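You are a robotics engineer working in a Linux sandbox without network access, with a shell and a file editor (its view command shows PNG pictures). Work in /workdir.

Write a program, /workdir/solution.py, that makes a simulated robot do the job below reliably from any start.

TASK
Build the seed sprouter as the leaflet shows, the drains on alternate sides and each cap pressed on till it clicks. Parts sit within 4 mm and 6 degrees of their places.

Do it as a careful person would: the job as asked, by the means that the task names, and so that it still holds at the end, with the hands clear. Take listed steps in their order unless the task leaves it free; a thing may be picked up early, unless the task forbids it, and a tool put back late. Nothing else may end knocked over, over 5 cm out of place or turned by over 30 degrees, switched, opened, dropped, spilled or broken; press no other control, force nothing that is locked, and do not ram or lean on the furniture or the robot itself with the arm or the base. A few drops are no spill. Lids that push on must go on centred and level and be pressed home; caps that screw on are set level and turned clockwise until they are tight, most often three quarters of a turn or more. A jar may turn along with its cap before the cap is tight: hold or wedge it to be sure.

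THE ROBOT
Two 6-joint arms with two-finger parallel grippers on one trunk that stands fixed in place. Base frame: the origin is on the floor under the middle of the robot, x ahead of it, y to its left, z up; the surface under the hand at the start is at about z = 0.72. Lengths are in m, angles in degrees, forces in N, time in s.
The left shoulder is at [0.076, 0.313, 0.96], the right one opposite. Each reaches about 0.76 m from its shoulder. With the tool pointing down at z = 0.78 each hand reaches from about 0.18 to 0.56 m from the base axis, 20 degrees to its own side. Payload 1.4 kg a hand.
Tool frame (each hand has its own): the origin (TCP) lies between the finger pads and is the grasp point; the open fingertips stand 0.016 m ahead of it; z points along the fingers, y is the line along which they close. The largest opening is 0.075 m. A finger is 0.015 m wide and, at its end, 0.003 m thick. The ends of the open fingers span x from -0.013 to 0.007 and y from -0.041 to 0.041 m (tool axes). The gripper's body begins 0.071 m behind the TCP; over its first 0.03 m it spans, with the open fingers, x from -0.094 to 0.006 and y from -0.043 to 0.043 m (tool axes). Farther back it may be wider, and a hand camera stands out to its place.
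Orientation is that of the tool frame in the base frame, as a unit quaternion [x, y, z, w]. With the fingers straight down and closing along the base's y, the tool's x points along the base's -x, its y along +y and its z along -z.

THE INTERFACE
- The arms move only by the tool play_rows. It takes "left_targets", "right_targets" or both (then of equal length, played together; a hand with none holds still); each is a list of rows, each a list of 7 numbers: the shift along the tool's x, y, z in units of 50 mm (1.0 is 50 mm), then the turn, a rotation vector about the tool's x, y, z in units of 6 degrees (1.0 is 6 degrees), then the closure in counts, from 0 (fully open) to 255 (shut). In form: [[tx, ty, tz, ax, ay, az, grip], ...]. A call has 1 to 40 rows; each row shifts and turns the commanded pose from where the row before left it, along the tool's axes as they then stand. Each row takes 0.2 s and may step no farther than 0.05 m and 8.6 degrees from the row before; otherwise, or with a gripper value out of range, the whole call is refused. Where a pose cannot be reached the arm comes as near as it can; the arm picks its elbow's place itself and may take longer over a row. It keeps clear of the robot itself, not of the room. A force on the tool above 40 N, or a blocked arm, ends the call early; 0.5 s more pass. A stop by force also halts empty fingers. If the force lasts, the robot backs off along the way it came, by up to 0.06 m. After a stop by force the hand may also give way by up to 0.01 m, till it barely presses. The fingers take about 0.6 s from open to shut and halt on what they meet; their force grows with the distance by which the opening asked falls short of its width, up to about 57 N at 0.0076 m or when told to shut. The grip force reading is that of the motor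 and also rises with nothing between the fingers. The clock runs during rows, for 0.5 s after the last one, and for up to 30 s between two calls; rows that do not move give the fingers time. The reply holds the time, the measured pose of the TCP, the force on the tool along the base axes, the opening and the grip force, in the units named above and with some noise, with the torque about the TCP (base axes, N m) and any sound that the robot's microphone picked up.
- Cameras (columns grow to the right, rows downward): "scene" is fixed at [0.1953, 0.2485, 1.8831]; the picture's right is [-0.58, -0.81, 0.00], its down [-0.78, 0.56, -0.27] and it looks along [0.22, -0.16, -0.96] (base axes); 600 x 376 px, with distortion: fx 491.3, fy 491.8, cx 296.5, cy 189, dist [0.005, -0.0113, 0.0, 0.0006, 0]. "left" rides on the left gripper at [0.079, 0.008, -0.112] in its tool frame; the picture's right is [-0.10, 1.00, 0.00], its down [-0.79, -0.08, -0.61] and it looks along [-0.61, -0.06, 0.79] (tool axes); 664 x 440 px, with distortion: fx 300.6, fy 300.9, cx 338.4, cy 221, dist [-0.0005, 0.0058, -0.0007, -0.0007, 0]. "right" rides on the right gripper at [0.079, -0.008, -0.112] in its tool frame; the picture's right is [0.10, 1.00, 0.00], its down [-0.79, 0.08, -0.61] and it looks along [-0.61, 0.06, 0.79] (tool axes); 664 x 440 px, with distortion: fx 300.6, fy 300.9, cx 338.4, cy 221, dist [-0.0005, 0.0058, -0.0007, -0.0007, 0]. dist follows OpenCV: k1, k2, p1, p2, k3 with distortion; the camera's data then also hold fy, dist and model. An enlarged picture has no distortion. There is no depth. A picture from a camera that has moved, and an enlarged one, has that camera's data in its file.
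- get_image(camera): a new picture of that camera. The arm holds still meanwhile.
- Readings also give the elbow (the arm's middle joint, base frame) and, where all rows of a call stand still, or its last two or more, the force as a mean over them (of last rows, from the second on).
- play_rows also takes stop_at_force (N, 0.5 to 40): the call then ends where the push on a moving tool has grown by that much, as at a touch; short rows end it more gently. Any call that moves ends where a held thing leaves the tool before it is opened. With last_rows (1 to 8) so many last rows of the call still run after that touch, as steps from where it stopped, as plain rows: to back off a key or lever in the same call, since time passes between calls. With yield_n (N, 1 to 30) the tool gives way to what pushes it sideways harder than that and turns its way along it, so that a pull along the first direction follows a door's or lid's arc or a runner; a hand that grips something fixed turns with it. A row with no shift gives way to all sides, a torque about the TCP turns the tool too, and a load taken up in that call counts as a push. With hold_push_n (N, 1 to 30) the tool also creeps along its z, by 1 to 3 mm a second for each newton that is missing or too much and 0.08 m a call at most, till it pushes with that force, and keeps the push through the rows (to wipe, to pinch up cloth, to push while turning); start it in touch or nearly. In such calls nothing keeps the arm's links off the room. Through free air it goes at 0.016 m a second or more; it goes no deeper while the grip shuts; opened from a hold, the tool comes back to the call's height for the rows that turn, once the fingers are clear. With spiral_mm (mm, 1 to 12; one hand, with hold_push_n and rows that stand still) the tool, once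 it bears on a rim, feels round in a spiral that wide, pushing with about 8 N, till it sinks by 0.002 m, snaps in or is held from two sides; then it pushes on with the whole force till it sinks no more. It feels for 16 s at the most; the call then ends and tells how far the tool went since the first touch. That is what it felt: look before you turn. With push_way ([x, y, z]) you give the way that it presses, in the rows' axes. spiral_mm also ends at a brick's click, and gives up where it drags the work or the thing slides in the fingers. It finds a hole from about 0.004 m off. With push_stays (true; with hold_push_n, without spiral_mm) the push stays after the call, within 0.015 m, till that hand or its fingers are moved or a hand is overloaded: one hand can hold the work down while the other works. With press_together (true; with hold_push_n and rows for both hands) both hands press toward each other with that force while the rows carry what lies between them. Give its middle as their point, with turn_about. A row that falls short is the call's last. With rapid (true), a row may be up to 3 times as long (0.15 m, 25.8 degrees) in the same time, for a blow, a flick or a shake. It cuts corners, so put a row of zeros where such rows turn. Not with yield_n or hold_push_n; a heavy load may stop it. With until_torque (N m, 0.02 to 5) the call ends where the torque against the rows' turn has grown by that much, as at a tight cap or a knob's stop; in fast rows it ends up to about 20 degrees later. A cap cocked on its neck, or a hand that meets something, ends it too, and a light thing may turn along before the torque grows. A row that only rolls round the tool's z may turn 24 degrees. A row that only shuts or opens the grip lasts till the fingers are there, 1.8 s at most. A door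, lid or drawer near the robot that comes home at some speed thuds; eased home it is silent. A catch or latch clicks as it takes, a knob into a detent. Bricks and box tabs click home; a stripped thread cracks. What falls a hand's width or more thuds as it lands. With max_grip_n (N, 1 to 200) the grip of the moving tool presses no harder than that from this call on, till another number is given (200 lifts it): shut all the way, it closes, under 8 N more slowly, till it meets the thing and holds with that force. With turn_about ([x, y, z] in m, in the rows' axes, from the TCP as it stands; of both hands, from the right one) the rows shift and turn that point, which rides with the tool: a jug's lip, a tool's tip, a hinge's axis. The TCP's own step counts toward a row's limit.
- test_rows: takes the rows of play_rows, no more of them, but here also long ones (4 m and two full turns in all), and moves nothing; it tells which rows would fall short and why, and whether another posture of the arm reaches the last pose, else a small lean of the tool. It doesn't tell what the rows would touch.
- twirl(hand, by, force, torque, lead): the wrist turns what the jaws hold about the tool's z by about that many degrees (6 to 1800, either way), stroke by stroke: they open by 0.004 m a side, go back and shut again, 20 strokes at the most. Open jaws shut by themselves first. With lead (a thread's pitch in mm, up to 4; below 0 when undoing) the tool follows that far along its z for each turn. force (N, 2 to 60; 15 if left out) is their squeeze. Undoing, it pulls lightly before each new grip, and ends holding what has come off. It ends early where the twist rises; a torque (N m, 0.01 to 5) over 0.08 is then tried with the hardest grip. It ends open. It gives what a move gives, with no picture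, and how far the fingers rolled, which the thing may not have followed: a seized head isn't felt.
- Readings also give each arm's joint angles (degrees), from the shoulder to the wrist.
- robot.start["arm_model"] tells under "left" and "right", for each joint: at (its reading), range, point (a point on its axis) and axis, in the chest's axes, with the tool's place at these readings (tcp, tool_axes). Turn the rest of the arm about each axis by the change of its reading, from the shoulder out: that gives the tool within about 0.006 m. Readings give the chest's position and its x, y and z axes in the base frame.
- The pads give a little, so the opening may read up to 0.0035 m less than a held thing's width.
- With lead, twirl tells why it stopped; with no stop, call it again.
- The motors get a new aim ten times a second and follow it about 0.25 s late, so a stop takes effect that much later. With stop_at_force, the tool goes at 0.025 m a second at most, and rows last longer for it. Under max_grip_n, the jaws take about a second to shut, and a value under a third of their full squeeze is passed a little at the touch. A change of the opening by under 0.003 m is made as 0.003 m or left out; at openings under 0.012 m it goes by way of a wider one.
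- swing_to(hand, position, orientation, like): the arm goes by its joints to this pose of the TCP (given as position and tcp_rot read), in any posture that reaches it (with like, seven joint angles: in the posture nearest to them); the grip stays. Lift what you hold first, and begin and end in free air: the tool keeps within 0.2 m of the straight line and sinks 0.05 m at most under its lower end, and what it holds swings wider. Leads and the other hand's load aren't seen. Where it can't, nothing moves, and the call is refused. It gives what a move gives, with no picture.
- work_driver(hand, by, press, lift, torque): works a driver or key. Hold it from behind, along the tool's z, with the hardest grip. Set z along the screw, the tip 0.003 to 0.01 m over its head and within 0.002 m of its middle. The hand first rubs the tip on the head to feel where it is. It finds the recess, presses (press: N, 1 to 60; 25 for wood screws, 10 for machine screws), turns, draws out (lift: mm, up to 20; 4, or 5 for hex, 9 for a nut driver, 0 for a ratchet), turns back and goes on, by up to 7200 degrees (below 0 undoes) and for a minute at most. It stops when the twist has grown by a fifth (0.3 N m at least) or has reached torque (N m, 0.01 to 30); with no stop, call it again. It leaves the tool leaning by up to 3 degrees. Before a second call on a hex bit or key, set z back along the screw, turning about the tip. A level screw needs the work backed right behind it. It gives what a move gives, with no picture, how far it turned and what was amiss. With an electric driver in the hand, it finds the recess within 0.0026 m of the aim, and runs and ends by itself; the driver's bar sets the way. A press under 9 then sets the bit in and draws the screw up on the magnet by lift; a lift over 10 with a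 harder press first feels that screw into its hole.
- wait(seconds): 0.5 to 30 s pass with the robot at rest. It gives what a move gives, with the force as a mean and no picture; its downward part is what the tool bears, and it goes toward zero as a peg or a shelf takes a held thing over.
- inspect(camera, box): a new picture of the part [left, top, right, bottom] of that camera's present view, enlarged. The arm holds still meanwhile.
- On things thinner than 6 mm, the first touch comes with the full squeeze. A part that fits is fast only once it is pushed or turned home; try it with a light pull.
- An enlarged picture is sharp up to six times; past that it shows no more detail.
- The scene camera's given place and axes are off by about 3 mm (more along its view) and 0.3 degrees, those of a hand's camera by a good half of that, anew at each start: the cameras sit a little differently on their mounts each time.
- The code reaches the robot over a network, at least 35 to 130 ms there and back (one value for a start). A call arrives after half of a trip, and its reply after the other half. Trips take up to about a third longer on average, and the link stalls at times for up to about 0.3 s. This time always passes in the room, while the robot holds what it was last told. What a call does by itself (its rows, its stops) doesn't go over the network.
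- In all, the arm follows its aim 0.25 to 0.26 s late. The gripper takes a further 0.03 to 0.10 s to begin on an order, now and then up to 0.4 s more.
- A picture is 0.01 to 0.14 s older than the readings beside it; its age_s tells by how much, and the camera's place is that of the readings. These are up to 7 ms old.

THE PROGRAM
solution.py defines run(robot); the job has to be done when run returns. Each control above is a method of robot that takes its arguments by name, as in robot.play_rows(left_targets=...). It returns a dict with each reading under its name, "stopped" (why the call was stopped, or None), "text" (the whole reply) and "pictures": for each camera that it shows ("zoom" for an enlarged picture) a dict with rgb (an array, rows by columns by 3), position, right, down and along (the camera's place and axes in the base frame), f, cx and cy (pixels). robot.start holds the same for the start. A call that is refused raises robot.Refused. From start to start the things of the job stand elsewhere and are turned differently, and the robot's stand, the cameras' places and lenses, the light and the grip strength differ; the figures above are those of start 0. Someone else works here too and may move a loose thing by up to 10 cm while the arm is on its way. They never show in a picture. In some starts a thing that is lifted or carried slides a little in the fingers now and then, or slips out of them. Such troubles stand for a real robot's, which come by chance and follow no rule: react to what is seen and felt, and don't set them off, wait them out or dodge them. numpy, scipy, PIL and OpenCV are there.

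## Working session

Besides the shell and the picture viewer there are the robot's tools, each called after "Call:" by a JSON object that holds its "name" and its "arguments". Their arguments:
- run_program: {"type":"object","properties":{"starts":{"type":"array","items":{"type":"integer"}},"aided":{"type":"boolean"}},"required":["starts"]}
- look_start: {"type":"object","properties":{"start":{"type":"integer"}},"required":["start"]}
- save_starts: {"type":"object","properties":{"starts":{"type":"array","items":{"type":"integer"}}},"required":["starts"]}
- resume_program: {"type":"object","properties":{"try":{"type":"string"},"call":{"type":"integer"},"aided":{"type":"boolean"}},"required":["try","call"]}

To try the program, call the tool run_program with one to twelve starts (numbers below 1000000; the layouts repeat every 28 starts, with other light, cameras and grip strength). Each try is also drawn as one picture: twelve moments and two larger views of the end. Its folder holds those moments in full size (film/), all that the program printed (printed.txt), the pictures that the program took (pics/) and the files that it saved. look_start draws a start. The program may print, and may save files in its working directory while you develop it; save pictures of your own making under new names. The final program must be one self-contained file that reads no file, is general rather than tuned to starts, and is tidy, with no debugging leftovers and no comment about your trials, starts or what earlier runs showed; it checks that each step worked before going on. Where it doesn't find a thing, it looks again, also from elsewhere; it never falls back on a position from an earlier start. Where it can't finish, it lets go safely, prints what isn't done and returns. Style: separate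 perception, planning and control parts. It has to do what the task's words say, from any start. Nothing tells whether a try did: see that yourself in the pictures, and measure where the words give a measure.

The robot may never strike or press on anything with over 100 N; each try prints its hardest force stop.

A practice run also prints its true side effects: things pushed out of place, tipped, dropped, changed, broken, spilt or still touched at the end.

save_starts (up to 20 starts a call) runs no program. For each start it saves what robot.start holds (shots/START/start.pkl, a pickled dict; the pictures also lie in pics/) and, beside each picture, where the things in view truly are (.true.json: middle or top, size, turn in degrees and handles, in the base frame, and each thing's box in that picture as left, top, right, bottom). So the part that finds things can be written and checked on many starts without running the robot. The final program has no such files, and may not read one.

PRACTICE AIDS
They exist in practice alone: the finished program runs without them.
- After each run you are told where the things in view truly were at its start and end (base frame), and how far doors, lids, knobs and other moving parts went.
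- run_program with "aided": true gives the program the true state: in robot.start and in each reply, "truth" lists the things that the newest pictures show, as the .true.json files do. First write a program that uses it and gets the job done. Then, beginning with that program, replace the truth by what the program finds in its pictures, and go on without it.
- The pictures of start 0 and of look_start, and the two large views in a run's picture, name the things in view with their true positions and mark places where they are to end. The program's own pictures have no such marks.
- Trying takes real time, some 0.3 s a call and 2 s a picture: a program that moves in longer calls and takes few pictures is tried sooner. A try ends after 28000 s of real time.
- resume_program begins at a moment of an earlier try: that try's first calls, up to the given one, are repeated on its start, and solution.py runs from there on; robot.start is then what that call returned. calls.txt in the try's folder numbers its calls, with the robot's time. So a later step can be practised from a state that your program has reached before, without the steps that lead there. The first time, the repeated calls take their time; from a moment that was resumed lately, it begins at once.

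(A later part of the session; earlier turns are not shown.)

```bash
cd /workdir && ls && wc -l dev/p*_*.py && cat dev/p1_geometry.py
```

```text
build.sh
dev
last.sh
low.sh
pics
runs
shots
solution.py
start0
tmp
tools.py
tr.sh
   494 dev/p1_geometry.py
   240 dev/p2_fit.py
   134 dev/p3_find.py
   422 dev/p4_world.py
   392 dev/p5_plan.py
   109 dev/p6_motion.py
   448 dev/p7_job.py
  2239 total
"""Builds the seed sprouter: dish, three seed trays, water tray, lid, dividers and caps.

The file has four parts. Geometry holds the parts' and the gripper's measures. Perception finds
the parts in pictures and fits their edges. Planning chooses grasps and paths. Control moves the
arms, checks each step and runs the job.
"""
import copy
import functools
import itertools
import math

import cv2
import numpy as np
from scipy.linalg import block_diag
from scipy.spatial import ConvexHull, cKDTree
from scipy.spatial.transform import Rotation

# ======================================================================================
# Geometry
# ======================================================================================

MM = 0.001
DEG = math.pi / 180
TABLE = 0.72
FAR = 80 * MM
HANDS = ("left", "right")
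UP = np.array([0.0, 0.0, 1.0])


def rot(vector):
    return cv2.Rodrigues(np.array(vector, float))[0]


def rotvec(matrix):
    return Rotation.from_matrix(matrix).as_rotvec()


def rot_z(angle):
    c, s = math.cos(angle), math.sin(angle)
    return np.array([[c, -s, 0.0], [s, c, 0.0], [0.0, 0.0, 1.0]])


def rot_y(angle):
    c, s = math.cos(angle), math.sin(angle)
    return np.array([[c, 0.0, s], [0.0, 1.0, 0.0], [-s, 0.0, c]])


def pose(turn=None, place=(0.0, 0.0, 0.0)):
    result = np.eye(4)
    if turn is not None:
        result[:3, :3] = turn
    result[:3, 3] = place
    return result


def inverse(frame):
    return pose(frame[:3, :3].T, -frame[:3, :3].T @ frame[:3, 3])


def apply(frame, points):
    """Points carried by a frame, or by each of an array of frames."""
    if frame.ndim == 2:
        return np.asarray(points, float) @ frame[:3, :3].T + frame[:3, 3]
    return points @ frame[:, :3, :3].transpose(0, 2, 1) + frame[:, None, :3, 3]


def shifted(frame, shift):
    result = frame.copy()
    result[..., :3, 3] += shift
    return result


def nudged(frame, step):
    """The frame after a step (shift, rotation vector) in base axes about its own origin."""
    return pose(rot(step[3:]) @ frame[:3, :3], frame[:3, 3] + step[:3])


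def step_between(start, end):
    """The step for which nudged(start, step) is end."""
    return np.r_[end[:3, 3] - start[:3, 3], rotvec(end[:3, :3] @ start[:3, :3].T)]


def upright(x, y, z, yaw=0.0):
    return pose(rot_z(yaw), (x, y, z))


def yaw_of(frame):
    return math.atan2(frame[1, 0] - frame[0, 1], frame[0, 0] + frame[1, 1])


def tilt_of(frame):
    return math.acos(min(1.0, max(-1.0, frame[2, 2])))


def levelled(frame, z=None):
    return upright(frame[0, 3], frame[1, 3], frame[2, 3] if z is None else z, yaw_of(frame))


def rested(shape, turn, place):
    """The frame of a shape that is turned so, has its middle over the place and its lowest point at that height."""
    middle = turn @ shape.middle
    return pose(turn, np.array(place) - (middle[0], middle[1], (shape.corners @ turn[2]).min()))


def wrap(angle, period=2 * math.pi):
    return (angle + period / 2) % period - period / 2


def length(vector):
    return float(np.linalg.norm(vector))


def skew(v):
    return np.array([[0.0, -v[2], v[1]], [v[2], 0.0, -v[0]], [-v[1], v[0], 0.0]])


def tool_pose(place, heading, lean=0.0):
    """Fingers down, camera on the side opposite to the heading, tips leaning toward the heading."""
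    return pose(rot_z(heading) @ rot_y(-lean) @ np.diag([-1.0, 1.0, -1.0]), place)


def spread(shift, turn):
    """Covariance of a step from its standard deviations (one number or three for each half)."""
    return np.diag(np.r_[np.ones(3) * shift, np.ones(3) * turn] ** 2)


def lever(origin, point):
    """Turns a step of a body, taken about origin, into the same step taken about point."""
    result = np.eye(6)
    result[:3, 3:] = -skew(np.asarray(point) - origin)
    return result


def axes_of(frame):
    """Turns a step in the frame's axes into the same step in base axes."""
    return np.kron(np.eye(2), frame[:3, :3])


class Box:
    def __init__(self, low, high):
        self.low, self.high = np.array(low) * MM, np.array(high) * MM

    def crossing(self, points, ways):
        """Where along the rays they enter and leave the box."""
        ways = np.where(np.abs(ways) < 1e-9, 1e-9, ways)
        a, b = (self.low + 0.2 * MM - points) / ways, (self.high - 0.2 * MM - points) / ways
        return np.minimum(a, b).max(1), np.maximum(a, b).min(1)

    def distance(self, points):
        over = np.maximum(self.low - points, points - self.high)
        return np.linalg.norm(np.maximum(over, 0), axis=-1) + np.minimum(over.max(-1), 0)


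class Cylinder:
    """Upright, with its axis at x = offset."""

    def __init__(self, radius, bottom, top, offset=0.0):
        self.radius, self.bottom, self.top = radius * MM, bottom * MM, top * MM
        self.axis = np.array([offset * MM, 0.0])

    def crossing(self, points, ways):
        p, d = points[:, :2] - self.axis, ways[:, :2]
        a, b = (d * d).sum(1) + 1e-12, (p * d).sum(1)
        square = b * b - a * ((p * p).sum(1) - (self.radius - 0.2 * MM) ** 2)
        root = np.sqrt(np.maximum(square, 0))
        rise = np.where(np.abs(ways[:, 2]) < 1e-9, 1e-9, ways[:, 2])
        u, v = (self.bottom + 0.2 * MM - points[:, 2]) / rise, (self.top - 0.2 * MM - points[:, 2]) / rise
        return np.maximum((-b - root) / a, np.minimum(u, v)), np.minimum((-b + root) / a, np.maximum(u, v))

    def distance(self, points):
        out = np.linalg.norm(points[..., :2] - self.axis, axis=-1) - self.radius
        over = np.maximum(self.bottom - points[..., 2], points[..., 2] - self.top)
        return np.hypot(np.maximum(out, 0), np.maximum(over, 0)) + np.minimum(np.maximum(out, over), 0)


MAIN, MINOR, RING = 0, 1, 2


class Shape:
    """A part's solids and the edges that show in pictures. Measures in mm, origin under its middle.

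    The period is the turn after which the part looks the same again; 0 for a round part.
    """

    def __init__(self, name, colour, size, solids, period=360):
        self.name, self.colour, self.solids = name, colour, solids
        self.period = period * DEG
        self.size = np.array(size) * MM
        self.middle = np.array([0.0, 0.0, self.size[2] / 2])
        self.corners = np.array(list(itertools.product((-0.5, 0.5), (-0.5, 0.5), (0, 1)))) * self.size
        self.points, self.tangents, self.kinds = np.zeros((0, 3)), np.zeros((0, 3)), np.zeros(0, int)
        self.outlines = []

    def add(self, points, tangents, kind):
        self.points = np.vstack([self.points, points * MM])
        self.tangents = np.vstack([self.tangents, tangents])
        self.kinds = np.r_[self.kinds, np.broadcast_to(kind, len(points))]

    def line(self, start, end, count, kind=MAIN):
        start, way = np.array(start, float), np.subtract(end, start)
        share = (np.arange(count)[:, None] + 0.5) / count
        self.add(start + share * way, np.tile(way / length(way), (count, 1)), kind)

    def rectangle(self, half_x, half_y, z, count, kind=MAIN):
        for sign in (-1, 1):
            self.line((sign * half_x, 2 - half_y, z), (sign * half_x, half_y - 2, z), count, kind)
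            self.line((2 - half_x, sign * half_y, z), (half_x - 2, sign * half_y, z), count, kind)

    def circle(self, radius, z, count, kind=MAIN, offset=0.0, within=np.inf):
        angle = np.arange(count) * 2 * math.pi / count
        points = np.c_[offset + radius * np.cos(angle), radius * np.sin(angle), np.full(count, z)]
        keep = np.abs(points[:, :2]).max(1) < within
        self.add(points[keep], np.c_[-np.sin(angle), np.cos(angle), 0 * angle][keep], kind)

    def edges(self, eye):
        """Points, tangents and kinds of the edges, with the round sides' outlines as seen from eye."""
        points, tangents, kinds = [self.points], [self.tangents], [self.kinds]
        for side, count, kind in self.outlines:
            way = eye[:2] - side.axis
            if length(way) > 1.5 * side.radius:
                heights = np.linspace(side.bottom + MM, side.top - MM, count)
                for sign in (-1, 1):
                    angle = math.atan2(way[1], way[0]) + sign * math.acos(side.radius / length(way))
                    foot = side.axis + side.radius * np.array([math.cos(angle), math.sin(angle)])
                    points.append(np.c_[np.tile(foot, (count, 1)), heights])
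                    tangents.append(np.tile(UP, (count, 1)))
                    kinds.append(np.full(count, kind))
        return np.vstack(points), np.vstack(tangents), np.concatenate(kinds)

    def hides(self, points, eye, behind=False):
        """Which points (in the part's frame) the part hides from the eye, or with behind also backs."""
        hidden = np.zeros(len(points), bool)
        for solid in self.solids:
            enter, leave = solid.crossing(points, eye - points)
            hidden |= np.minimum(leave, 1.0) > np.maximum(enter, -10.0 * behind) + 1e-6
        return hidden

    def distance(self, points):
        return np.min([solid.distance(points) for solid in self.solids], axis=0)


OUTER, INNER, FOOT, FLOOR, RIM, DRAIN = 65.0, 62.0, 7.0, 11.0, 42.0, 33.0
HOLDER_SLOTS = (-40, 0, 40)


def walls(bottom, top):
    """Four walls that stop short of the rounded corners."""
    half = OUTER - 1.8
    return [box for low, high in ((-OUTER, -INNER), (INNER, OUTER))
            for box in (Box((low, -half, bottom + 0.5), (high, half, top)), Box((-half, low, bottom + 0.5), (half, high, top)))]


def add_rim(shape, bottom, top):
    shape.rectangle(OUTER - 0.1, OUTER - 0.1, top - 0.1, 22)
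    shape.rectangle(INNER, INNER, top - 0.1, 22)
    shape.rectangle(OUTER - 0.1, OUTER - 0.1, bottom + 0.5, 12, MINOR)
    for x, y in itertools.product((0.9 - OUTER, OUTER - 0.9), repeat=2):
        shape.line((x, y, bottom + 3), (x, y, top - 3), 5, MINOR)


def tray_shape(name, colour, ribs):
    solids = walls(FOOT, RIM) + [Box((-INNER, -INNER, FOOT + 0.5), (INNER, INNER, FLOOR)), Cylinder(5, FLOOR, 22, DRAIN)]
    if ribs:
        solids += [Box((-6, 54, FLOOR), (6, INNER, 32)), Box((-6, -INNER, FLOOR), (6, -54, 32))]
    shape = Shape(name, colour, (130, 130, RIM), solids)
    add_rim(shape, FOOT, RIM)
    shape.circle(3.0, 23.5, 12, MINOR, DRAIN)
    for ring in range(11):
        shape.circle(11.7 + 7.31 * ring, FLOOR + 0.5, 24 + 4 * ring, RING, DRAIN, within=58)
    return shape


def dish_shape():
    shape = Shape("drip dish", "white", (130, 130, 46), walls(0, 46) + [Box((-INNER, -INNER, 0.5), (INNER, INNER, 3))], 90)
    add_rim(shape, 0, 46)
    shape.rectangle(INNER, INNER, 3, 8, MINOR)
    return shape


def lid_shape():
    knob, nipple = Cylinder(16, FLOOR, 29.5), Cylinder(7, 30, 39)
    shape = Shape("lid", "white", (130, 130, 40), [Box((-OUTER, -OUTER, FOOT + 0.4), (OUTER, OUTER, FLOOR)), knob, nipple], 90)
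    shape.rectangle(OUTER - 0.1, OUTER - 0.1, FLOOR - 0.1, 26)
    shape.rectangle(OUTER - 0.1, OUTER - 0.1, FOOT + 0.4, 16, MINOR)
    shape.circle(16, FLOOR, 32, MINOR)
    shape.circle(16, 29.5, 32, MINOR)
    shape.circle(7, 39, 16, MINOR)
    shape.outlines = [(knob, 8, MINOR), (nipple, 4, MINOR)]
    return shape


def cap_shape(name, colour, radius, height, bore):
    side = Cylinder(radius, 0, height - 1.5)
    shape = Shape(name, colour, (2 * radius, 2 * radius, height), [side, Cylinder(radius - 1.5, 0, height)], 0)
    shape.circle(radius, 0, 48)
    shape.circle(radius - 1.5, height, 36)
    shape.circle(bore, 0, 24, MINOR)
    shape.outlines = [(side, 12, MAIN)]
    return shape


def divider_shape():
    shape = Shape("divider", "white", (3, 122, 22), [Box((-1.5, -61, 0.3), (1.5, 61, 21.8))], 180)
    for sign in (-1, 1):
        shape.line((sign * 1.5, -59, 21.8), (sign * 1.5, 59, 21.8), 44)
        shape.line((sign * 1.5, -59, 0.3), (sign * 1.5, 59, 0.3), 28, MINOR)
        for z in (0, 22):
            shape.line((-0.6, sign * 61, z), (0.6, sign * 61, z), 3, MINOR)
        for x in (-1.5, 1.5):
            shape.line((x, sign * 61, 2), (x, sign * 61, 20), 8, MINOR)
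    return shape


def flat_divider_shape():
    """A divider that lies on its face."""
    shape = Shape("fallen divider", "white", (22, 122, 3), [Box((-11, -61, 0), (11, 61, 3))], 180)
    for sign, (z, kind) in itertools.product((-1, 1), ((3, MAIN), (0, MINOR))):
        shape.line((sign * 11, -60, z), (sign * 11, 60, z), 30, kind)
        shape.line((-10, sign * 61, z), (10, sign * 61, z), 12, kind)
    return shape


@functools.lru_cache(maxsize=None)
def holder_shape(slots):
    """The wooden holder with dividers standing in these slots."""
    solids = [Box((-58, -45, 0), (58, 45, 8))]
    solids += [Box((x - 6, y - 6, 8), (x + 6, y + 6, 17)) for x in HOLDER_SLOTS for y in (-36, 36)]
    solids += [Box((x - 1.5, -61, 8.3), (x + 1.5, 61, 29.8)) for x in slots]
    shape = Shape("divider holder", "wood", (116, 122, 30), solids, period=180)
    shape.slots = slots
    shape.rectangle(58, 45, 8, 24)
    shape.rectangle(58, 45, 0, 16, MINOR)
    for x in slots:
        shape.add(DIVIDER.points / MM + (x, 0, 8), DIVIDER.tangents, DIVIDER.kinds)
    return shape


SEED_TRAY = tray_shape("seed tray", "green", ribs=True)
WATER_TRAY = tray_shape("water tray", "blue", ribs=False)
DISH, LID, DIVIDER, FLAT_DIVIDER = dish_shape(), lid_shape(), divider_shape(), flat_divider_shape()
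# A divider's frame in that of the flat one, for either long edge as its top.
ON_EDGE = [pose(rot_y(sign * 90 * DEG), (-sign * 11 * MM, 0, 1.5 * MM)) for sign in (-1, 1)]
SIPHON_CAP, VENT_CAP = cap_shape("siphon cap", "red", 9.5, 20, 5.7), cap_shape("vent cap", "yellow", 14, 16, 7.6)
HOLDERS = [holder_shape(slots) for count in range(4) for slots in itertools.combinations(HOLDER_SLOTS, count)]
TRAYS, CAPS = (SEED_TRAY, WATER_TRAY), (SIPHON_CAP, VENT_CAP)
TOWER = Shape("finished sprouter", None, (130, 130, 206), [Box((-OUTER, -OUTER, 0), (OUTER, OUTER, 190)), Cylinder(16, 0, 206)])
STAND = Shape("stand", None, (360, 900, 1400), [Box((-100, -440, 785), (168, 440, 862)), Cylinder(45, 0, 1400, -30)])


def gaps(points, bodies, table=True):
    """Each point's distance from the nearest body or the table, up to FAR."""
    flat = points.reshape(-1, 3)
    result, low, high = np.minimum(flat[:, 2] - TABLE + FAR * (not table), FAR), flat.min(0), flat.max(0)
    for shape, frame in bodies:
        corners = apply(frame, shape.corners)
        if np.all(corners.max(0) > low - FAR) and np.all(corners.min(0) < high + FAR):
            local = apply(inverse(frame), flat)
            near = (np.abs(local - shape.middle) < shape.size / 2 + FAR).all(1)
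            if near.any():
                result[near] = np.minimum(result[near], shape.distance(local[near]))
    return result.reshape(points.shape[:-1])


# A finger's sections in the tool frame: z, the least and the greatest x, and its thickness (mm).
FINGER = ((16, -4, 6, 3), (0, -13, 6.5, 6), (-30, -33, 7, 17), (-48, -58, 7, 24), (-60, -92, 7, 29), (-71, -94, 7, 29))
# The gripper's body as boxes (mm) with their frames in the tool frame: slide, motor, stalk and camera.
BODY = (((-94, -48, -101), (8, 48, -66), pose()), ((-76, -32, -200), (-12, 32, -101), pose()),
        ((-12, -20, -136), (80, 20, -107), pose()),
        ((-13, -21, -26), (13, 21, 0), pose(rot_y(-37.6 * DEG), (0.079, 0, -0.112))))
WIDEST = 75 * MM
PADS = np.array([0, 0, 8]) * MM
FINGERTIPS = np.array(list(itertools.product((-4, 6), (-3, 3), (16,)))) * MM


def gripper_hulls(opening):
    """The fingers and the body as corner points of convex pieces in the tool frame."""
    hulls = []
    for sign in (-1, 1):
        for sections in zip(FINGER, FINGER[1:]):
            hulls.append(np.array([(x * MM, sign * (opening / 2 + y * MM), z * MM)
                                   for z, low, high, thick in sections for x in (low, high) for y in (0, thick)]))
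    return hulls + [apply(frame, np.array(list(itertools.product(*zip(low, high)))) * MM) for low, high, frame in BODY]


def gripper_body(tool, opening):
    """The gripper as a shape with its frame, so that the other hand can be kept clear of it."""
    frame = pose(rot_y(math.pi), (0, 0, FINGER[0][0] * MM))
    hulls = [apply(inverse(frame), hull) / MM for hull in gripper_hulls(opening)]
    return Shape("gripper", None, (200, 100, 220), [Box(hull.min(0), hull.max(0)) for hull in hulls]), tool @ frame


def skin(corners, spacing, faces):
    """Points on the edges, or on the faces too, of one of the gripper's pieces."""
    block = corners.reshape(2, 2, 2, 3)
    counts = [2 + int(np.linalg.norm(np.diff(block, axis=axis), axis=-1).max() / spacing) for axis in range(3)]
    shares = np.array(list(itertools.product(*(np.linspace(0, 1, count) for count in counts))))
    shares = shares[(shares % 1 == 0).sum(1) >= (1 if faces else 2)]
    return np.einsum("na,nb,nc,abcd->nd", *(np.c_[1 - share, share] for share in shares.T), block)


@functools.lru_cache(maxsize=None)
def gripper_cloud(opening):
    """Points that cover the gripper in the tool frame, and the room that each needs round it."""
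    hulls = gripper_hulls(opening)
    pieces = [(skin(hull, 3.5 * MM if hull[:, 2].min() > -35 * MM else 10 * MM, False), 0.0) for hull in hulls[:-len(BODY)]]
    pieces += [(skin(hull, 18 * MM, True), 3 * MM) for hull in hulls[-len(BODY):]]
    return np.vstack([points for points, _ in pieces]), np.concatenate([np.full(len(points), room) for points, room in pieces])


class Arm:
    """An arm's kinematics. Its joints: swing, shoulder, elbow and wrist pitch, side tilt, and roll.

    The methods take one pose or posture, or arrays of them.
    """

    SHOULDER, UPPER, FORE, WRIST = 0.02, 0.264, 0.2523, 0.0737
    TOOL = np.array([0.044, 0.0, 0.1666])
    LOW = np.array([-100, -85, 20.5, -74, -88, -118]) * DEG
    HIGH = np.array([100, 115, 158, 101.8, 88, 118]) * DEG
    STIFFNESS = np.array([170.0, 400.0, 380.0, 11.0, 13.0, 13.0])

    def __init__(self, hand):
        self.side = 1 if hand == "left" else -1
        self.base = np.array([0.06, 0.3 * self.side, 0.96])

    def solve(self, tools):
        """The joints for tool poses. Out of reach, the elbow's bend comes out below zero."""
        turn = tools[..., :3, :3]
        wrist = tools[..., :3, 3] - turn @ self.TOOL - self.base
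        swing = np.arctan2(wrist[..., 1], wrist[..., 0])
        c, s = np.cos(swing)[..., None], np.sin(swing)[..., None]
        ahead, across = c * turn[..., 0, :] + s * turn[..., 1, :], c * turn[..., 1, :] - s * turn[..., 0, :]
        pitch = np.arctan2(ahead[..., 2], turn[..., 2, 2]) % (2 * math.pi)
        out = np.hypot(wrist[..., 0], wrist[..., 1]) - self.SHOULDER - self.WRIST * np.sin(pitch)
        up = wrist[..., 2] - self.WRIST * np.cos(pitch)
        cosine = (out ** 2 + up ** 2 - self.UPPER ** 2 - self.FORE ** 2) / (2 * self.UPPER * self.FORE)
        elbow = np.arccos(np.clip(cosine, -1, 1))
        shoulder = np.arctan2(out, up) - np.arctan2(self.FORE * np.sin(elbow), self.UPPER + self.FORE * np.cos(elbow))
        return np.stack([swing, shoulder, elbow - np.maximum(cosine - 1, 0), pitch - shoulder - elbow,
                         -np.arcsin(np.clip(across[..., 2], -1, 1)), np.arctan2(across[..., 0], across[..., 1])], -1)

    def slack(self, joints):
        """How far the joint nearest to its limit is from it."""
        return np.minimum(joints - self.LOW, self.HIGH - joints).min(-1)

    def chain(self, joints):
        """The tool's pose, and a point and the direction of each joint's axis."""
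        swing, side, roll = joints[..., 0], joints[..., 4, None], joints[..., 5, None]
        outward = np.stack([np.cos(swing), np.sin(swing), 0 * swing], -1)
        normal = np.cross(UP, outward)
        pitches = np.cumsum(joints[..., 1:4], -1)[..., None]
        links = np.sin(pitches) * outward[..., None, :] + np.cos(pitches) * UP
        points = [self.base + 0 * outward, self.base + self.SHOULDER * outward]
        for index, size in enumerate((self.UPPER, self.FORE, self.WRIST)):
            points.append(points[-1] + size * links[..., index, :])
        hinge = np.cross(normal, links[..., 2, :])
        along = np.cos(side) * links[..., 2, :] - np.sin(side) * normal
        x = np.cos(roll) * hinge + np.sin(roll) * np.cross(along, hinge)
        tools = np.zeros(joints.shape[:-1] + (4, 4))
        tools[..., :3, :3] = np.stack([x, np.cross(along, x), along], -1)
        tools[..., :3, 3] = points[-1] + tools[..., :3, :3] @ self.TOOL
        tools[..., 3, 3] = 1
        return tools, np.stack(points + points[-1:], -2), np.stack([UP + 0 * outward, normal, normal, normal, hinge, along], -2)

    def jacobian(self, joints):
        """The tool's step for a small turn of each joint."""
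        tool, points, axes = self.chain(joints)
        return np.vstack([np.cross(axes, tool[:3, 3] - points).T, axes.T])

    def straining(self, tool, force):
        """The aim that makes the soft joints put this force on what holds the tool at this pose."""
        joints = self.solve(tool)
        return self.chain(joints + force @ self.jacobian(joints)[:3] / self.STIFFNESS)[0]

    def balls(self, joints):
        """Centres of balls of LINK_RADIUS that cover the links from the elbow to the wrist's motors."""
        _, points, axes = self.chain(joints)
        shoulder, elbow, knuckle, wrist = (points[..., index, :] for index in range(1, 5))
        centres = [(shoulder + 2 * elbow) / 3] + [elbow + share * (knuckle - elbow) for share in np.linspace(0, 1, 6)]
        return np.stack(centres + [wrist, wrist - 0.06 * axes[..., 4, :]], -2)


def link_hulls(balls):
    """An arm's links as corner points of convex pieces."""
    ways = 0.8 * LINK_RADIUS * np.vstack([np.eye(3), -np.eye(3)])
    return [np.vstack([a + ways, b + ways]) for a, b in zip(balls, balls[1:])]


def other_hand(hand):
    return HANDS[1 - HANDS.index(hand)]


LINK_RADIUS = 0.045
ARMS = {hand: Arm(hand) for hand in HANDS}
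```

```bash
cd /workdir && cat dev/p2_fit.py dev/p3_find.py
```

```text
# ======================================================================================
# Perception
# ======================================================================================


# Each colour's range of hue (degrees), saturation and value.
COLOURS = {"red": ((-22, 14), (0.45, 1), (0.2, 1)), "yellow": ((36, 64), (0.5, 1), (0.4, 1)),
           "wood": ((16, 46), (0.33, 0.9), (0.12, 0.85)), "green": ((72, 150), (0.35, 1), (0.1, 1)),
           "blue": ((190, 230), (0.4, 1), (0.15, 1)), "white": ((-30, 330), (0, 0.22), (0.35, 1))}


def to_hsv(rgb):
    hsv = cv2.cvtColor(np.clip(rgb, 0, 1).astype(np.float32), cv2.COLOR_RGB2HSV)
    hsv[..., 0] = (hsv[..., 0] + 30) % 360 - 30
    return hsv


def resemblance(tones, colour):
    """From 0 to 1: how well these tones pass for the colour, in shade or sheen too."""
    if colour == "wood":
        return np.maximum(resemblance(tones, "yellow"), resemblance(tones, "white"))
    hue, saturation, value = np.moveaxis(to_hsv(tones ** 2), -1, 0)
    if colour == "white":
        return np.clip((0.5 - saturation) / 0.15, 0, 1) * np.clip((value - 0.12) / 0.1, 0, 1)
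    low, high = COLOURS[colour][0]
    return np.clip((saturation - 0.12) / 0.13, 0, 1) * (hue > low - 20) * (hue < high + 15)


class Picture:
    """A camera's view: its lens, the best guess of its true pose, its pixels, and what the grippers hide."""

    def __init__(self, data, camera):
        self.camera = camera
        self.rgb = np.asarray(data["rgb"])
        self.height, self.width = self.rgb.shape[:2]
        u, _, v = np.linalg.svd(np.column_stack([data["right"], data["down"], data["along"]]))
        self.read_pose = pose(u @ v, data["position"])
        self.pose = self.read_pose
        self.focal = np.array([data["f"], data.get("fy", data["f"])], float)
        self.centre = np.array([data["cx"], data["cy"]], float) - 0.5
        self.lens = np.array(data.get("dist", np.zeros(5)), float)
        self.tones = cv2.GaussianBlur(np.sqrt(self.rgb.astype(np.float32) / 255), (0, 0), 0.6)
        self.hidden = np.zeros((self.height, self.width), np.uint8)

    def moved(self, frame):
        """The same lens at another pose, to foresee what it would show."""
        view = copy.copy(self)
        view.pose, view.hidden = frame, np.zeros_like(self.hidden)
        return view

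    @property
    def eye(self):
        return self.pose[:3, 3]

    def project(self, points):
        local = apply(inverse(self.pose), points)
        depth = np.maximum(local[..., 2], 5 * MM)
        x, y = local[..., 0] / depth, local[..., 1] / depth
        k1, k2, p1, p2, k3 = self.lens
        r = np.minimum(x * x + y * y, 3.0)
        gain = 1 + r * (k1 + r * (k2 + r * k3))
        return np.stack([x * gain + p2 * r + 2 * (p1 * x * y + p2 * x * x) * (r < 3),
                         y * gain + p1 * r + 2 * (p2 * x * y + p1 * y * y) * (r < 3)], -1) * self.focal + self.centre

    def rays(self, pixels):
        plain = (np.asarray(pixels, float).reshape(-1, 1, 2) - self.centre) / self.focal
        plain = cv2.undistortPoints(plain, np.eye(3), self.lens).reshape(-1, 2)
        ways = np.c_[plain, np.ones(len(plain))] @ self.pose[:3, :3].T
        return ways / np.linalg.norm(ways, axis=1)[:, None]

    def on_level(self, pixels, z):
        ways = self.rays(pixels)
        return self.eye + ways * ((z - self.eye[2]) / np.minimum(ways[:, 2], -0.02))[:, None]

    def shows(self, pixels, border=3):
        column, row = np.round(np.clip(pixels, -1, 1e4)).astype(int).T
        inside = (column >= border) & (column < self.width - border) & (row >= border) & (row < self.height - border)
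        return inside & (self.hidden[np.clip(row, 0, self.height - 1), np.clip(column, 0, self.width - 1)] == 0)

    def hide(self, hulls, margin):
        """Marks convex bodies (corner points in the base frame), grown by the margin, as hiding."""
        for corners in hulls:
            depth = apply(inverse(self.pose), corners)[:, 2]
            if depth.min() > 15 * MM:
                outline = cv2.convexHull(np.clip(self.project(corners), -5000, 5000).round().astype(np.int32))
                cv2.fillConvexPoly(self.hidden, outline, 1)
                cv2.polylines(self.hidden, [outline], True, 1, max(1, int(2 * margin * self.focal[0] / depth.mean())))


def sample(image, pixels):
    pixels = pixels.astype(np.float32)
    return cv2.remap(image, pixels[..., 0], pixels[..., 1], cv2.INTER_LINEAR, borderMode=cv2.BORDER_REPLICATE)


def visible_edges(picture, shape, frame, others=()):
    """The part's edge points (base frame) that should show, with their tangents and kinds."""
    eye = apply(inverse(frame), picture.eye)
    points, tangents, kinds = shape.edges(eye)
    keep = ~shape.hides(points, eye)
    points = apply(frame, points)
    for other, other_frame in others:
        back = inverse(other_frame)
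        keep &= ~other.hides(apply(back, points), apply(back, picture.eye))
    keep &= picture.shows(picture.project(points)) & ((points - picture.eye) @ picture.pose[:3, 2] > 20 * MM)
    return points[keep], tangents[keep] @ frame[:3, :3].T, kinds[keep]


class EdgeEvidence:
    """For each visible edge point of a part: the picture's edges across it, and how a step moves it."""

    CANDIDATES = 5

    def __init__(self, picture, shape, frame, doubt, others):
        points, tangents, self.kinds = visible_edges(picture, shape, frame, others)
        self.count = len(points)
        if not self.count:
            return
        pixels = picture.project(points)
        along = picture.project(points + 0.1 * MM * tangents) - pixels
        along /= np.linalg.norm(along, axis=1)[:, None] + 1e-12
        across = np.c_[-along[:, 1], along[:, 0]]
        slope = np.stack([((picture.project(points + 0.01 * MM * axis) - pixels) * across).sum(1) / (0.01 * MM)
                          for axis in np.eye(3)], 1)
        self.jacobian = np.c_[slope, np.cross(points - frame[:3, 3], slope)]
        sway = np.sqrt(np.einsum("ni,ij,nj->n", self.jacobian, doubt, self.jacobian))
        per_mm = float(np.median(np.linalg.norm(slope, axis=1))) * MM
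        self.grain = max(1.0, per_mm / 3.5)
        self.reach = float(np.clip(2.5 * np.percentile(sway, 80), 4, 45 * self.grain))
        self.jacobian /= self.grain
        self.worth = np.where(self.kinds == MAIN, 1.0, 0.6)
        back, aside = inverse(frame), slope / np.linalg.norm(slope, axis=1)[:, None] * 0.8 * MM
        covered = [shape.hides(apply(back, points + way * aside), apply(back, picture.eye), behind=True) for way in (-1, 1)]
        self._find_candidates(picture, pixels, along, across, per_mm, covered, shape.colour)

    def _find_candidates(self, picture, pixels, along, across, per_mm, covered, colour):
        gap = int(round(2 * self.grain))
        width = max(3, int(round(2.2 * per_mm)))
        pad = max(gap, width)
        offsets = np.arange(-int(2 * self.reach) - pad, int(2 * self.reach) + pad + 1) * 0.5
        line = pixels[:, None] + across[:, None] * offsets[None, :, None]
        profile = np.mean([sample(picture.tones, line + along[:, None] * a) for a in (-3, -1.5, 0, 1.5, 3)], axis=0)
        size = len(offsets)

        def part(shift):
            return profile[:, pad + shift:size - pad + shift]

        response = np.linalg.norm(part(gap) - part(-gap), axis=2)
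        groove = np.minimum(part(width).sum(2), part(-width).sum(2)) - part(0).sum(2)
        smooth = (part(width) + part(-width)).sum(2) / 2 - part(0).sum(2)
        ring = self.kinds == RING
        response[ring] = np.maximum(smooth, 0)[ring]
        peaks = np.zeros_like(response)
        peaks[:, 1:-1] = response[:, 1:-1] * ((response[:, 1:-1] > response[:, :-2]) & (response[:, 1:-1] >= response[:, 2:]))
        peaks[ring] *= (groove > 0.3 * smooth)[ring]
        coloured = resemblance(profile, colour)
        tint = np.maximum(covered[0][:, None] * coloured[:, :-2 * pad], covered[1][:, None] * coloured[:, 2 * pad:])
        tint = np.where((covered[0] | covered[1])[:, None], 0.4 + 0.6 * tint, 1.0).astype(np.float32)
        best = np.clip(np.argsort(-peaks * tint, axis=1)[:, :self.CANDIDATES], 1, peaks.shape[1] - 2)
        rows = np.arange(len(peaks))[:, None]
        before, at, after = response[rows, best - 1], response[rows, best], response[rows, best + 1]
        fine = np.clip(0.5 * (before - after) / np.minimum(before - 2 * at + after, -1e-9), -0.5, 0.5)
        self.offsets = offsets[pad + best] + 0.5 * fine
        strength = peaks[rows, best] ** 2
        found = pixels[:, None] + across[:, None] * self.offsets[..., None]
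        shown = picture.shows(found.reshape(-1, 2), 1).reshape(best.shape)
        self.weights = strength / (strength + 0.016 ** 2) * tint[rows, best] * shown
        self.offsets = (self.offsets / self.grain).astype(np.float32)

    def likeness(self, steps, width, stride=1):
        """For each step, edge point and candidate: how well they agree."""
        moved = (steps @ self.jacobian[::stride].T).astype(np.float32)
        miss = self.offsets[None, ::stride] - moved[:, :, None]
        return self.weights[::stride] * np.exp(-0.5 * np.minimum((miss / width) ** 2, 40))

    def gain(self, steps, width, stride):
        return 0.25 * stride * np.log(self.likeness(steps, width, stride).max(2) + 0.25) @ self.worth[::stride]

    def normal_equations(self, steps, width):
        like = self.likeness(steps, width)
        share = like / (like.sum(2, keepdims=True) + 0.15) * (self.worth / (4 * max(width, 0.7) ** 2))[:, None]
        return (self.jacobian.T * share.sum(2)[:, None]) @ self.jacobian, (share * self.offsets).sum(2) @ self.jacobian


class Fit:
    """A fitted pose, what the picture tells of it, and the share of each kind of edge that was found.

    Information and pull are the two sides of the normal equations for the step from the guess.
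    """

    def __init__(self, guess, frame, information, pull, kinds, support):
        self.guess, self.frame, self.information, self.pull = guess, frame, information, pull
        self.seen = int((kinds == MAIN).sum())
        shown = np.array([(kinds == kind).sum() > 5 for kind in (MAIN, MINOR, RING)])
        shares = [float(support[kinds == kind].mean()) if shown[kind] else 0.0 for kind in (MAIN, MINOR, RING)]
        self.main, self.minor, self.rings = shares
        self.score = float(np.average(shares, weights=shown * (2, 1, 1) + 1e-9))


def fit_edges(picture, shape, guess, doubt, others=()):
    """Fits the part's pose to the edges in the picture. Doubt is the covariance of the guess."""
    belief = np.linalg.inv(doubt)
    frame, search = guess, doubt
    result = Fit(guess, guess, np.zeros((6, 6)), np.zeros(6), np.zeros(0), np.zeros(0))
    for turn in range(3):
        evidence = EdgeEvidence(picture, shape, frame, search, others)
        if evidence.count < 12:
            break
        home, reach = step_between(frame, guess), evidence.reach / evidence.grain

        def merit(steps, width, stride=1):
            away = steps - home
            return evidence.gain(steps, width, stride) - 0.5 * np.einsum("ki,ij,kj->k", away, belief, away)

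        steps, widths = np.zeros((1, 6)), (1.2, 0.8, 0.6, 0.6)
        if turn == 0 and reach > 4.5:
            draws = np.random.default_rng(0).standard_normal((1500, 6)) * np.linspace(0.2, 1.1, 1500)[:, None]
            draws = draws @ np.linalg.cholesky(search).T
            coarse = max(1.5, reach / 7)
            ranked = np.argsort(-merit(draws, coarse, max(1, evidence.count // 130)))
            steps, widths = np.vstack([steps, draws[ranked[:15]]]), np.geomspace(coarse, 0.6, 12)
        for width in widths:
            information, pull = evidence.normal_equations(steps, width)
            steps = np.linalg.solve(information + belief, (pull + belief @ home)[..., None])[..., 0]
        best = int(np.argmax(merit(steps, 0.8)))
        frame = nudged(frame, steps[best])
        result = Fit(guess, frame, information[best], (information[best] + belief) @ step_between(guess, frame),
                     evidence.kinds, evidence.likeness(steps[best:best + 1], 1.0)[0].max(1))
        search = np.linalg.inv(information[best] + belief)
    return result


def fit_widely(picture, shape, guess, doubt, others):
    """Like fit_edges, but splits a doubt that is too wide for one search along its widest direction."""
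    variances, ways = np.linalg.eigh(doubt[:3, :3])
    if variances[-1] < (20 * MM) ** 2:
        return fit_edges(picture, shape, guess, doubt, others)
    widest = doubt[:, :3] @ ways[:, -1] / math.sqrt(variances[-1])
    fits = [fit_edges(picture, shape, nudged(guess, share * widest), doubt - 0.85 * np.outer(widest, widest), others)
            for share in np.linspace(-2.1, 2.1, 7)]
    return max(fits, key=lambda fit: fit.score * min(fit.seen, 80))
TABLE_LOW, TABLE_HIGH = np.array([0.13, -0.62]), np.array([0.93, 0.80])


def colour_masks(picture):
    """Where each colour shows, once the camera's cast is taken out."""
    rgb = cv2.GaussianBlur(picture.rgb.astype(np.float32) / 255, (0, 0), 0.6)
    grey = rgb[(rgb.min(2) > 0.72 * rgb.max(2)) & (rgb.min(2) > 0.3)]
    if len(grey) > 2000:
        cast = np.median(grey, axis=0)
        rgb = rgb * (cast.mean() / cast)
    hsv = to_hsv(rgb)
    return {name: cv2.inRange(hsv, *np.array(ranges, float).T) // 255 for name, ranges in COLOURS.items()}


class TopView:
    """A picture laid out on a level plane, with the direction and strength of its edges."""

    CELL = 2.5 * MM

    def __init__(self, picture, z):
        self.z = z
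        grid = np.stack(np.meshgrid(*(np.arange(a, b, self.CELL) for a, b in zip(TABLE_LOW, TABLE_HIGH)), [z]), -1)[:, :, 0]
        self.pixels = picture.project(grid)
        ahead = (grid - picture.eye) @ picture.pose[:3, 2] > 30 * MM
        self.shown = (picture.shows(self.pixels.reshape(-1, 2)).reshape(ahead.shape) & ahead).astype(np.uint8)
        self.shown = cv2.erode(self.shown, np.ones((3, 3), np.uint8)).astype(np.float32)
        top = cv2.GaussianBlur(sample(picture.tones, self.pixels), (0, 0), 0.5)
        dx, dy = (cv2.Sobel(top, cv2.CV_32F, a, 1 - a, scale=1 / 8) for a in (1, 0))
        xx, yy, xy = (dx * dx).sum(2), (dy * dy).sum(2), (dx * dy).sum(2)
        self.doubled = np.dstack([xx - yy, 2 * xy]) * (self.shown / (xx + yy + 0.012 ** 2))[..., None]

    def rectangles(self, half_x, half_y, count):
        """The best places for a rectangle of this size: (score, frame), best first."""
        height, width = self.shown.shape
        best, best_yaw = np.zeros((height, width), np.float32), np.zeros((height, width), np.float32)
        for yaw in np.arange(0, 90 if half_x == half_y else 180, 6) * DEG:
            score = self._score(yaw, half_x, half_y)
            best_yaw[score > best] = yaw
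            best = np.maximum(best, score)
        best = cv2.GaussianBlur(best, (0, 0), 1.0)
        found = []
        for _ in range(count):
            _, score, _, (column, row) = cv2.minMaxLoc(best)
            found.append((score, upright(*(TABLE_LOW + self.CELL * np.array([column, row])), TABLE, best_yaw[row, column])))
            cv2.circle(best, (column, row), int(20 * MM / self.CELL), 0, -1)
        return found

    def _score(self, yaw, half_x, half_y):
        height, width = self.shown.shape
        size = int(math.hypot(height, width))
        warp = cv2.getRotationMatrix2D((width / 2, height / 2), yaw / DEG, 1)
        warp[:, 2] += ((size - width) / 2, (size - height) / 2)
        aligned = self.doubled @ np.array([math.cos(2 * yaw), math.sin(2 * yaw)], np.float32)
        aligned, shown = (cv2.warpAffine(image, warp, (size, size)) for image in (aligned, self.shown))
        sides = []
        for sign, axis, across, along in ((1, 1, half_x, half_y), (-1, 0, half_y, half_x)):
            window = (1, int(1.8 * along / self.CELL))[::sign]
            share = cv2.blur(shown, window)
            line = (cv2.blur(np.maximum(sign * aligned, 0) ** 3, window) + 0.06) / (share + 0.2) * 1.2
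            line = cv2.dilate(line, np.ones((1, 5)[::sign], np.uint8))
            sides += [np.roll(line, way * round(across / self.CELL), axis) for way in (-1, 1)]
        return cv2.warpAffine(np.prod(sides, axis=0) ** 0.25, warp, (width, height), flags=cv2.WARP_INVERSE_MAP)

    def share(self, mask, frame, half_x, half_y):
        """The share of a rectangle's shown area that the mask covers."""
        steps = np.linspace(-1, 1, 12)
        points = apply(frame, np.stack(np.meshgrid(steps * half_x, steps * half_y, [0.0]), -1).reshape(-1, 3))
        cells = ((points[:, :2] - TABLE_LOW) / self.CELL)[None]
        shown = sample(self.shown, cells)
        return float((sample(mask, sample(self.pixels, cells)) * shown).sum() / (shown.sum() + 20))


class Sighting:
    """A hint that a part rests on a level: the pixel of a point on its axis, that point's height over the level, and its yaw."""

    def __init__(self, shape, pixel, level, height, yaw=0.0, score=0.0):
        self.shape, self.pixel, self.level, self.height, self.yaw, self.score = shape, pixel, level, height, yaw, score

    def frame(self, picture):
        return upright(*picture.on_level(self.pixel, self.level + self.height)[0, :2], self.level, self.yaw)


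# The level rectangles that parts are known by: height, half sizes (mm), least share of the part's colour, and the parts.
OUTLINES = ((44, 64, 64, 0.5, (DISH, *TRAYS)), (9, 65, 65, 0.5, (LID,)), (3, 11, 61, 0.5, (FLAT_DIVIDER,)), (8, 58, 45, 0.25, HOLDERS))


def rectangle_sightings(picture, masks, shapes, levels):
    """Where the larger parts may rest, best first."""
    sightings = []
    for (z, half_x, half_y, least, group), level in itertools.product(OUTLINES, levels):
        if shapes.intersection(group):
            view = TopView(picture, level + z * MM)
            for (score, frame), shape in itertools.product(view.rectangles(half_x * MM, half_y * MM, 12), shapes.intersection(group)):
                if score > 0.42 and view.share(masks[shape.colour], frame, 0.65 * half_x * MM, 0.65 * half_y * MM) > least:
                    sightings.append(Sighting(shape, picture.project((*frame[:2, 3], view.z)), level, z * MM, yaw_of(frame), score))
    return sorted(sightings, key=lambda sighting: -sighting.score)


def cap_sightings(picture, masks, shapes, levels):
    """Spots of a cap's colour and size."""
    sightings = []
    for shape in shapes.intersection(CAPS):
        _, _, stats, centres = cv2.connectedComponentsWithStats(masks[shape.colour] & (1 - picture.hidden))
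        for (area, pixel), level in itertools.product(zip(stats[1:, cv2.CC_STAT_AREA], centres[1:]), levels):
            place = picture.on_level(pixel, level + shape.middle[2])[0]
            way = place - picture.eye
            slant = way @ picture.pose[:3, 2] / length(way)
            expected = shape.size[0] * shape.size[2] * 1.15 * (picture.focal[0] / length(way)) ** 2 / slant ** 3
            if 0.45 < area / expected < 1.7 and np.all((place[:2] > TABLE_LOW) & (place[:2] < TABLE_HIGH)):
                sightings.append(Sighting(shape, pixel, level, shape.middle[2]))
    return sightings


def fit_drain(picture, shape, frame, others):
    """Of a tray's four quarter turns, the fit whose rings round the drain show best; or None if that is unclear."""
    fits = sorted((fit_edges(picture, shape, frame @ pose(rot_z(turn * 90 * DEG)), spread(MM, 0.5 * DEG), others)
                   for turn in range(4)), key=lambda fit: -fit.rings)
    return fits[0] if fits[0].rings > 1.4 * fits[1].rings else None


def fit_posture(picture, shape, frame, doubt, others):
    """The best fit of a cap that stands upright, stands upside down or lies on its side. Its bore tells the ends apart."""
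    turns = [np.eye(3), rot_y(math.pi)] + [rot_z(yaw * DEG) @ rot_y(90 * DEG) for yaw in range(0, 360, 30)]
    fits = [fit_edges(picture, shape, rested(shape, turn, frame[:3, 3]), doubt + spread(0.0, (0, 0, 10 * DEG * (index > 1))), others)
            for index, turn in enumerate(turns)]
    return max(fits, key=lambda fit: fit.main + 0.5 * (fit.minor - 0.5) * (fit.minor > 0) + 0.03 * (fit is fits[0]))


def fit_askew(picture, shape, frame, doubt, others):
    """The best fit of a part that may be propped up on any side."""
    tilts = [np.zeros(3)] + [rot_z(angle * DEG)[:, 0] * 11 * DEG for angle in range(0, 360, 60)]
    middle = pose(None, shape.middle)
    fits = [fit_edges(picture, shape, nudged(frame @ middle, np.r_[0, 0, 0, tilt]) @ inverse(middle), doubt, others) for tilt in tilts]
    return max(fits, key=lambda fit: fit.score)
```

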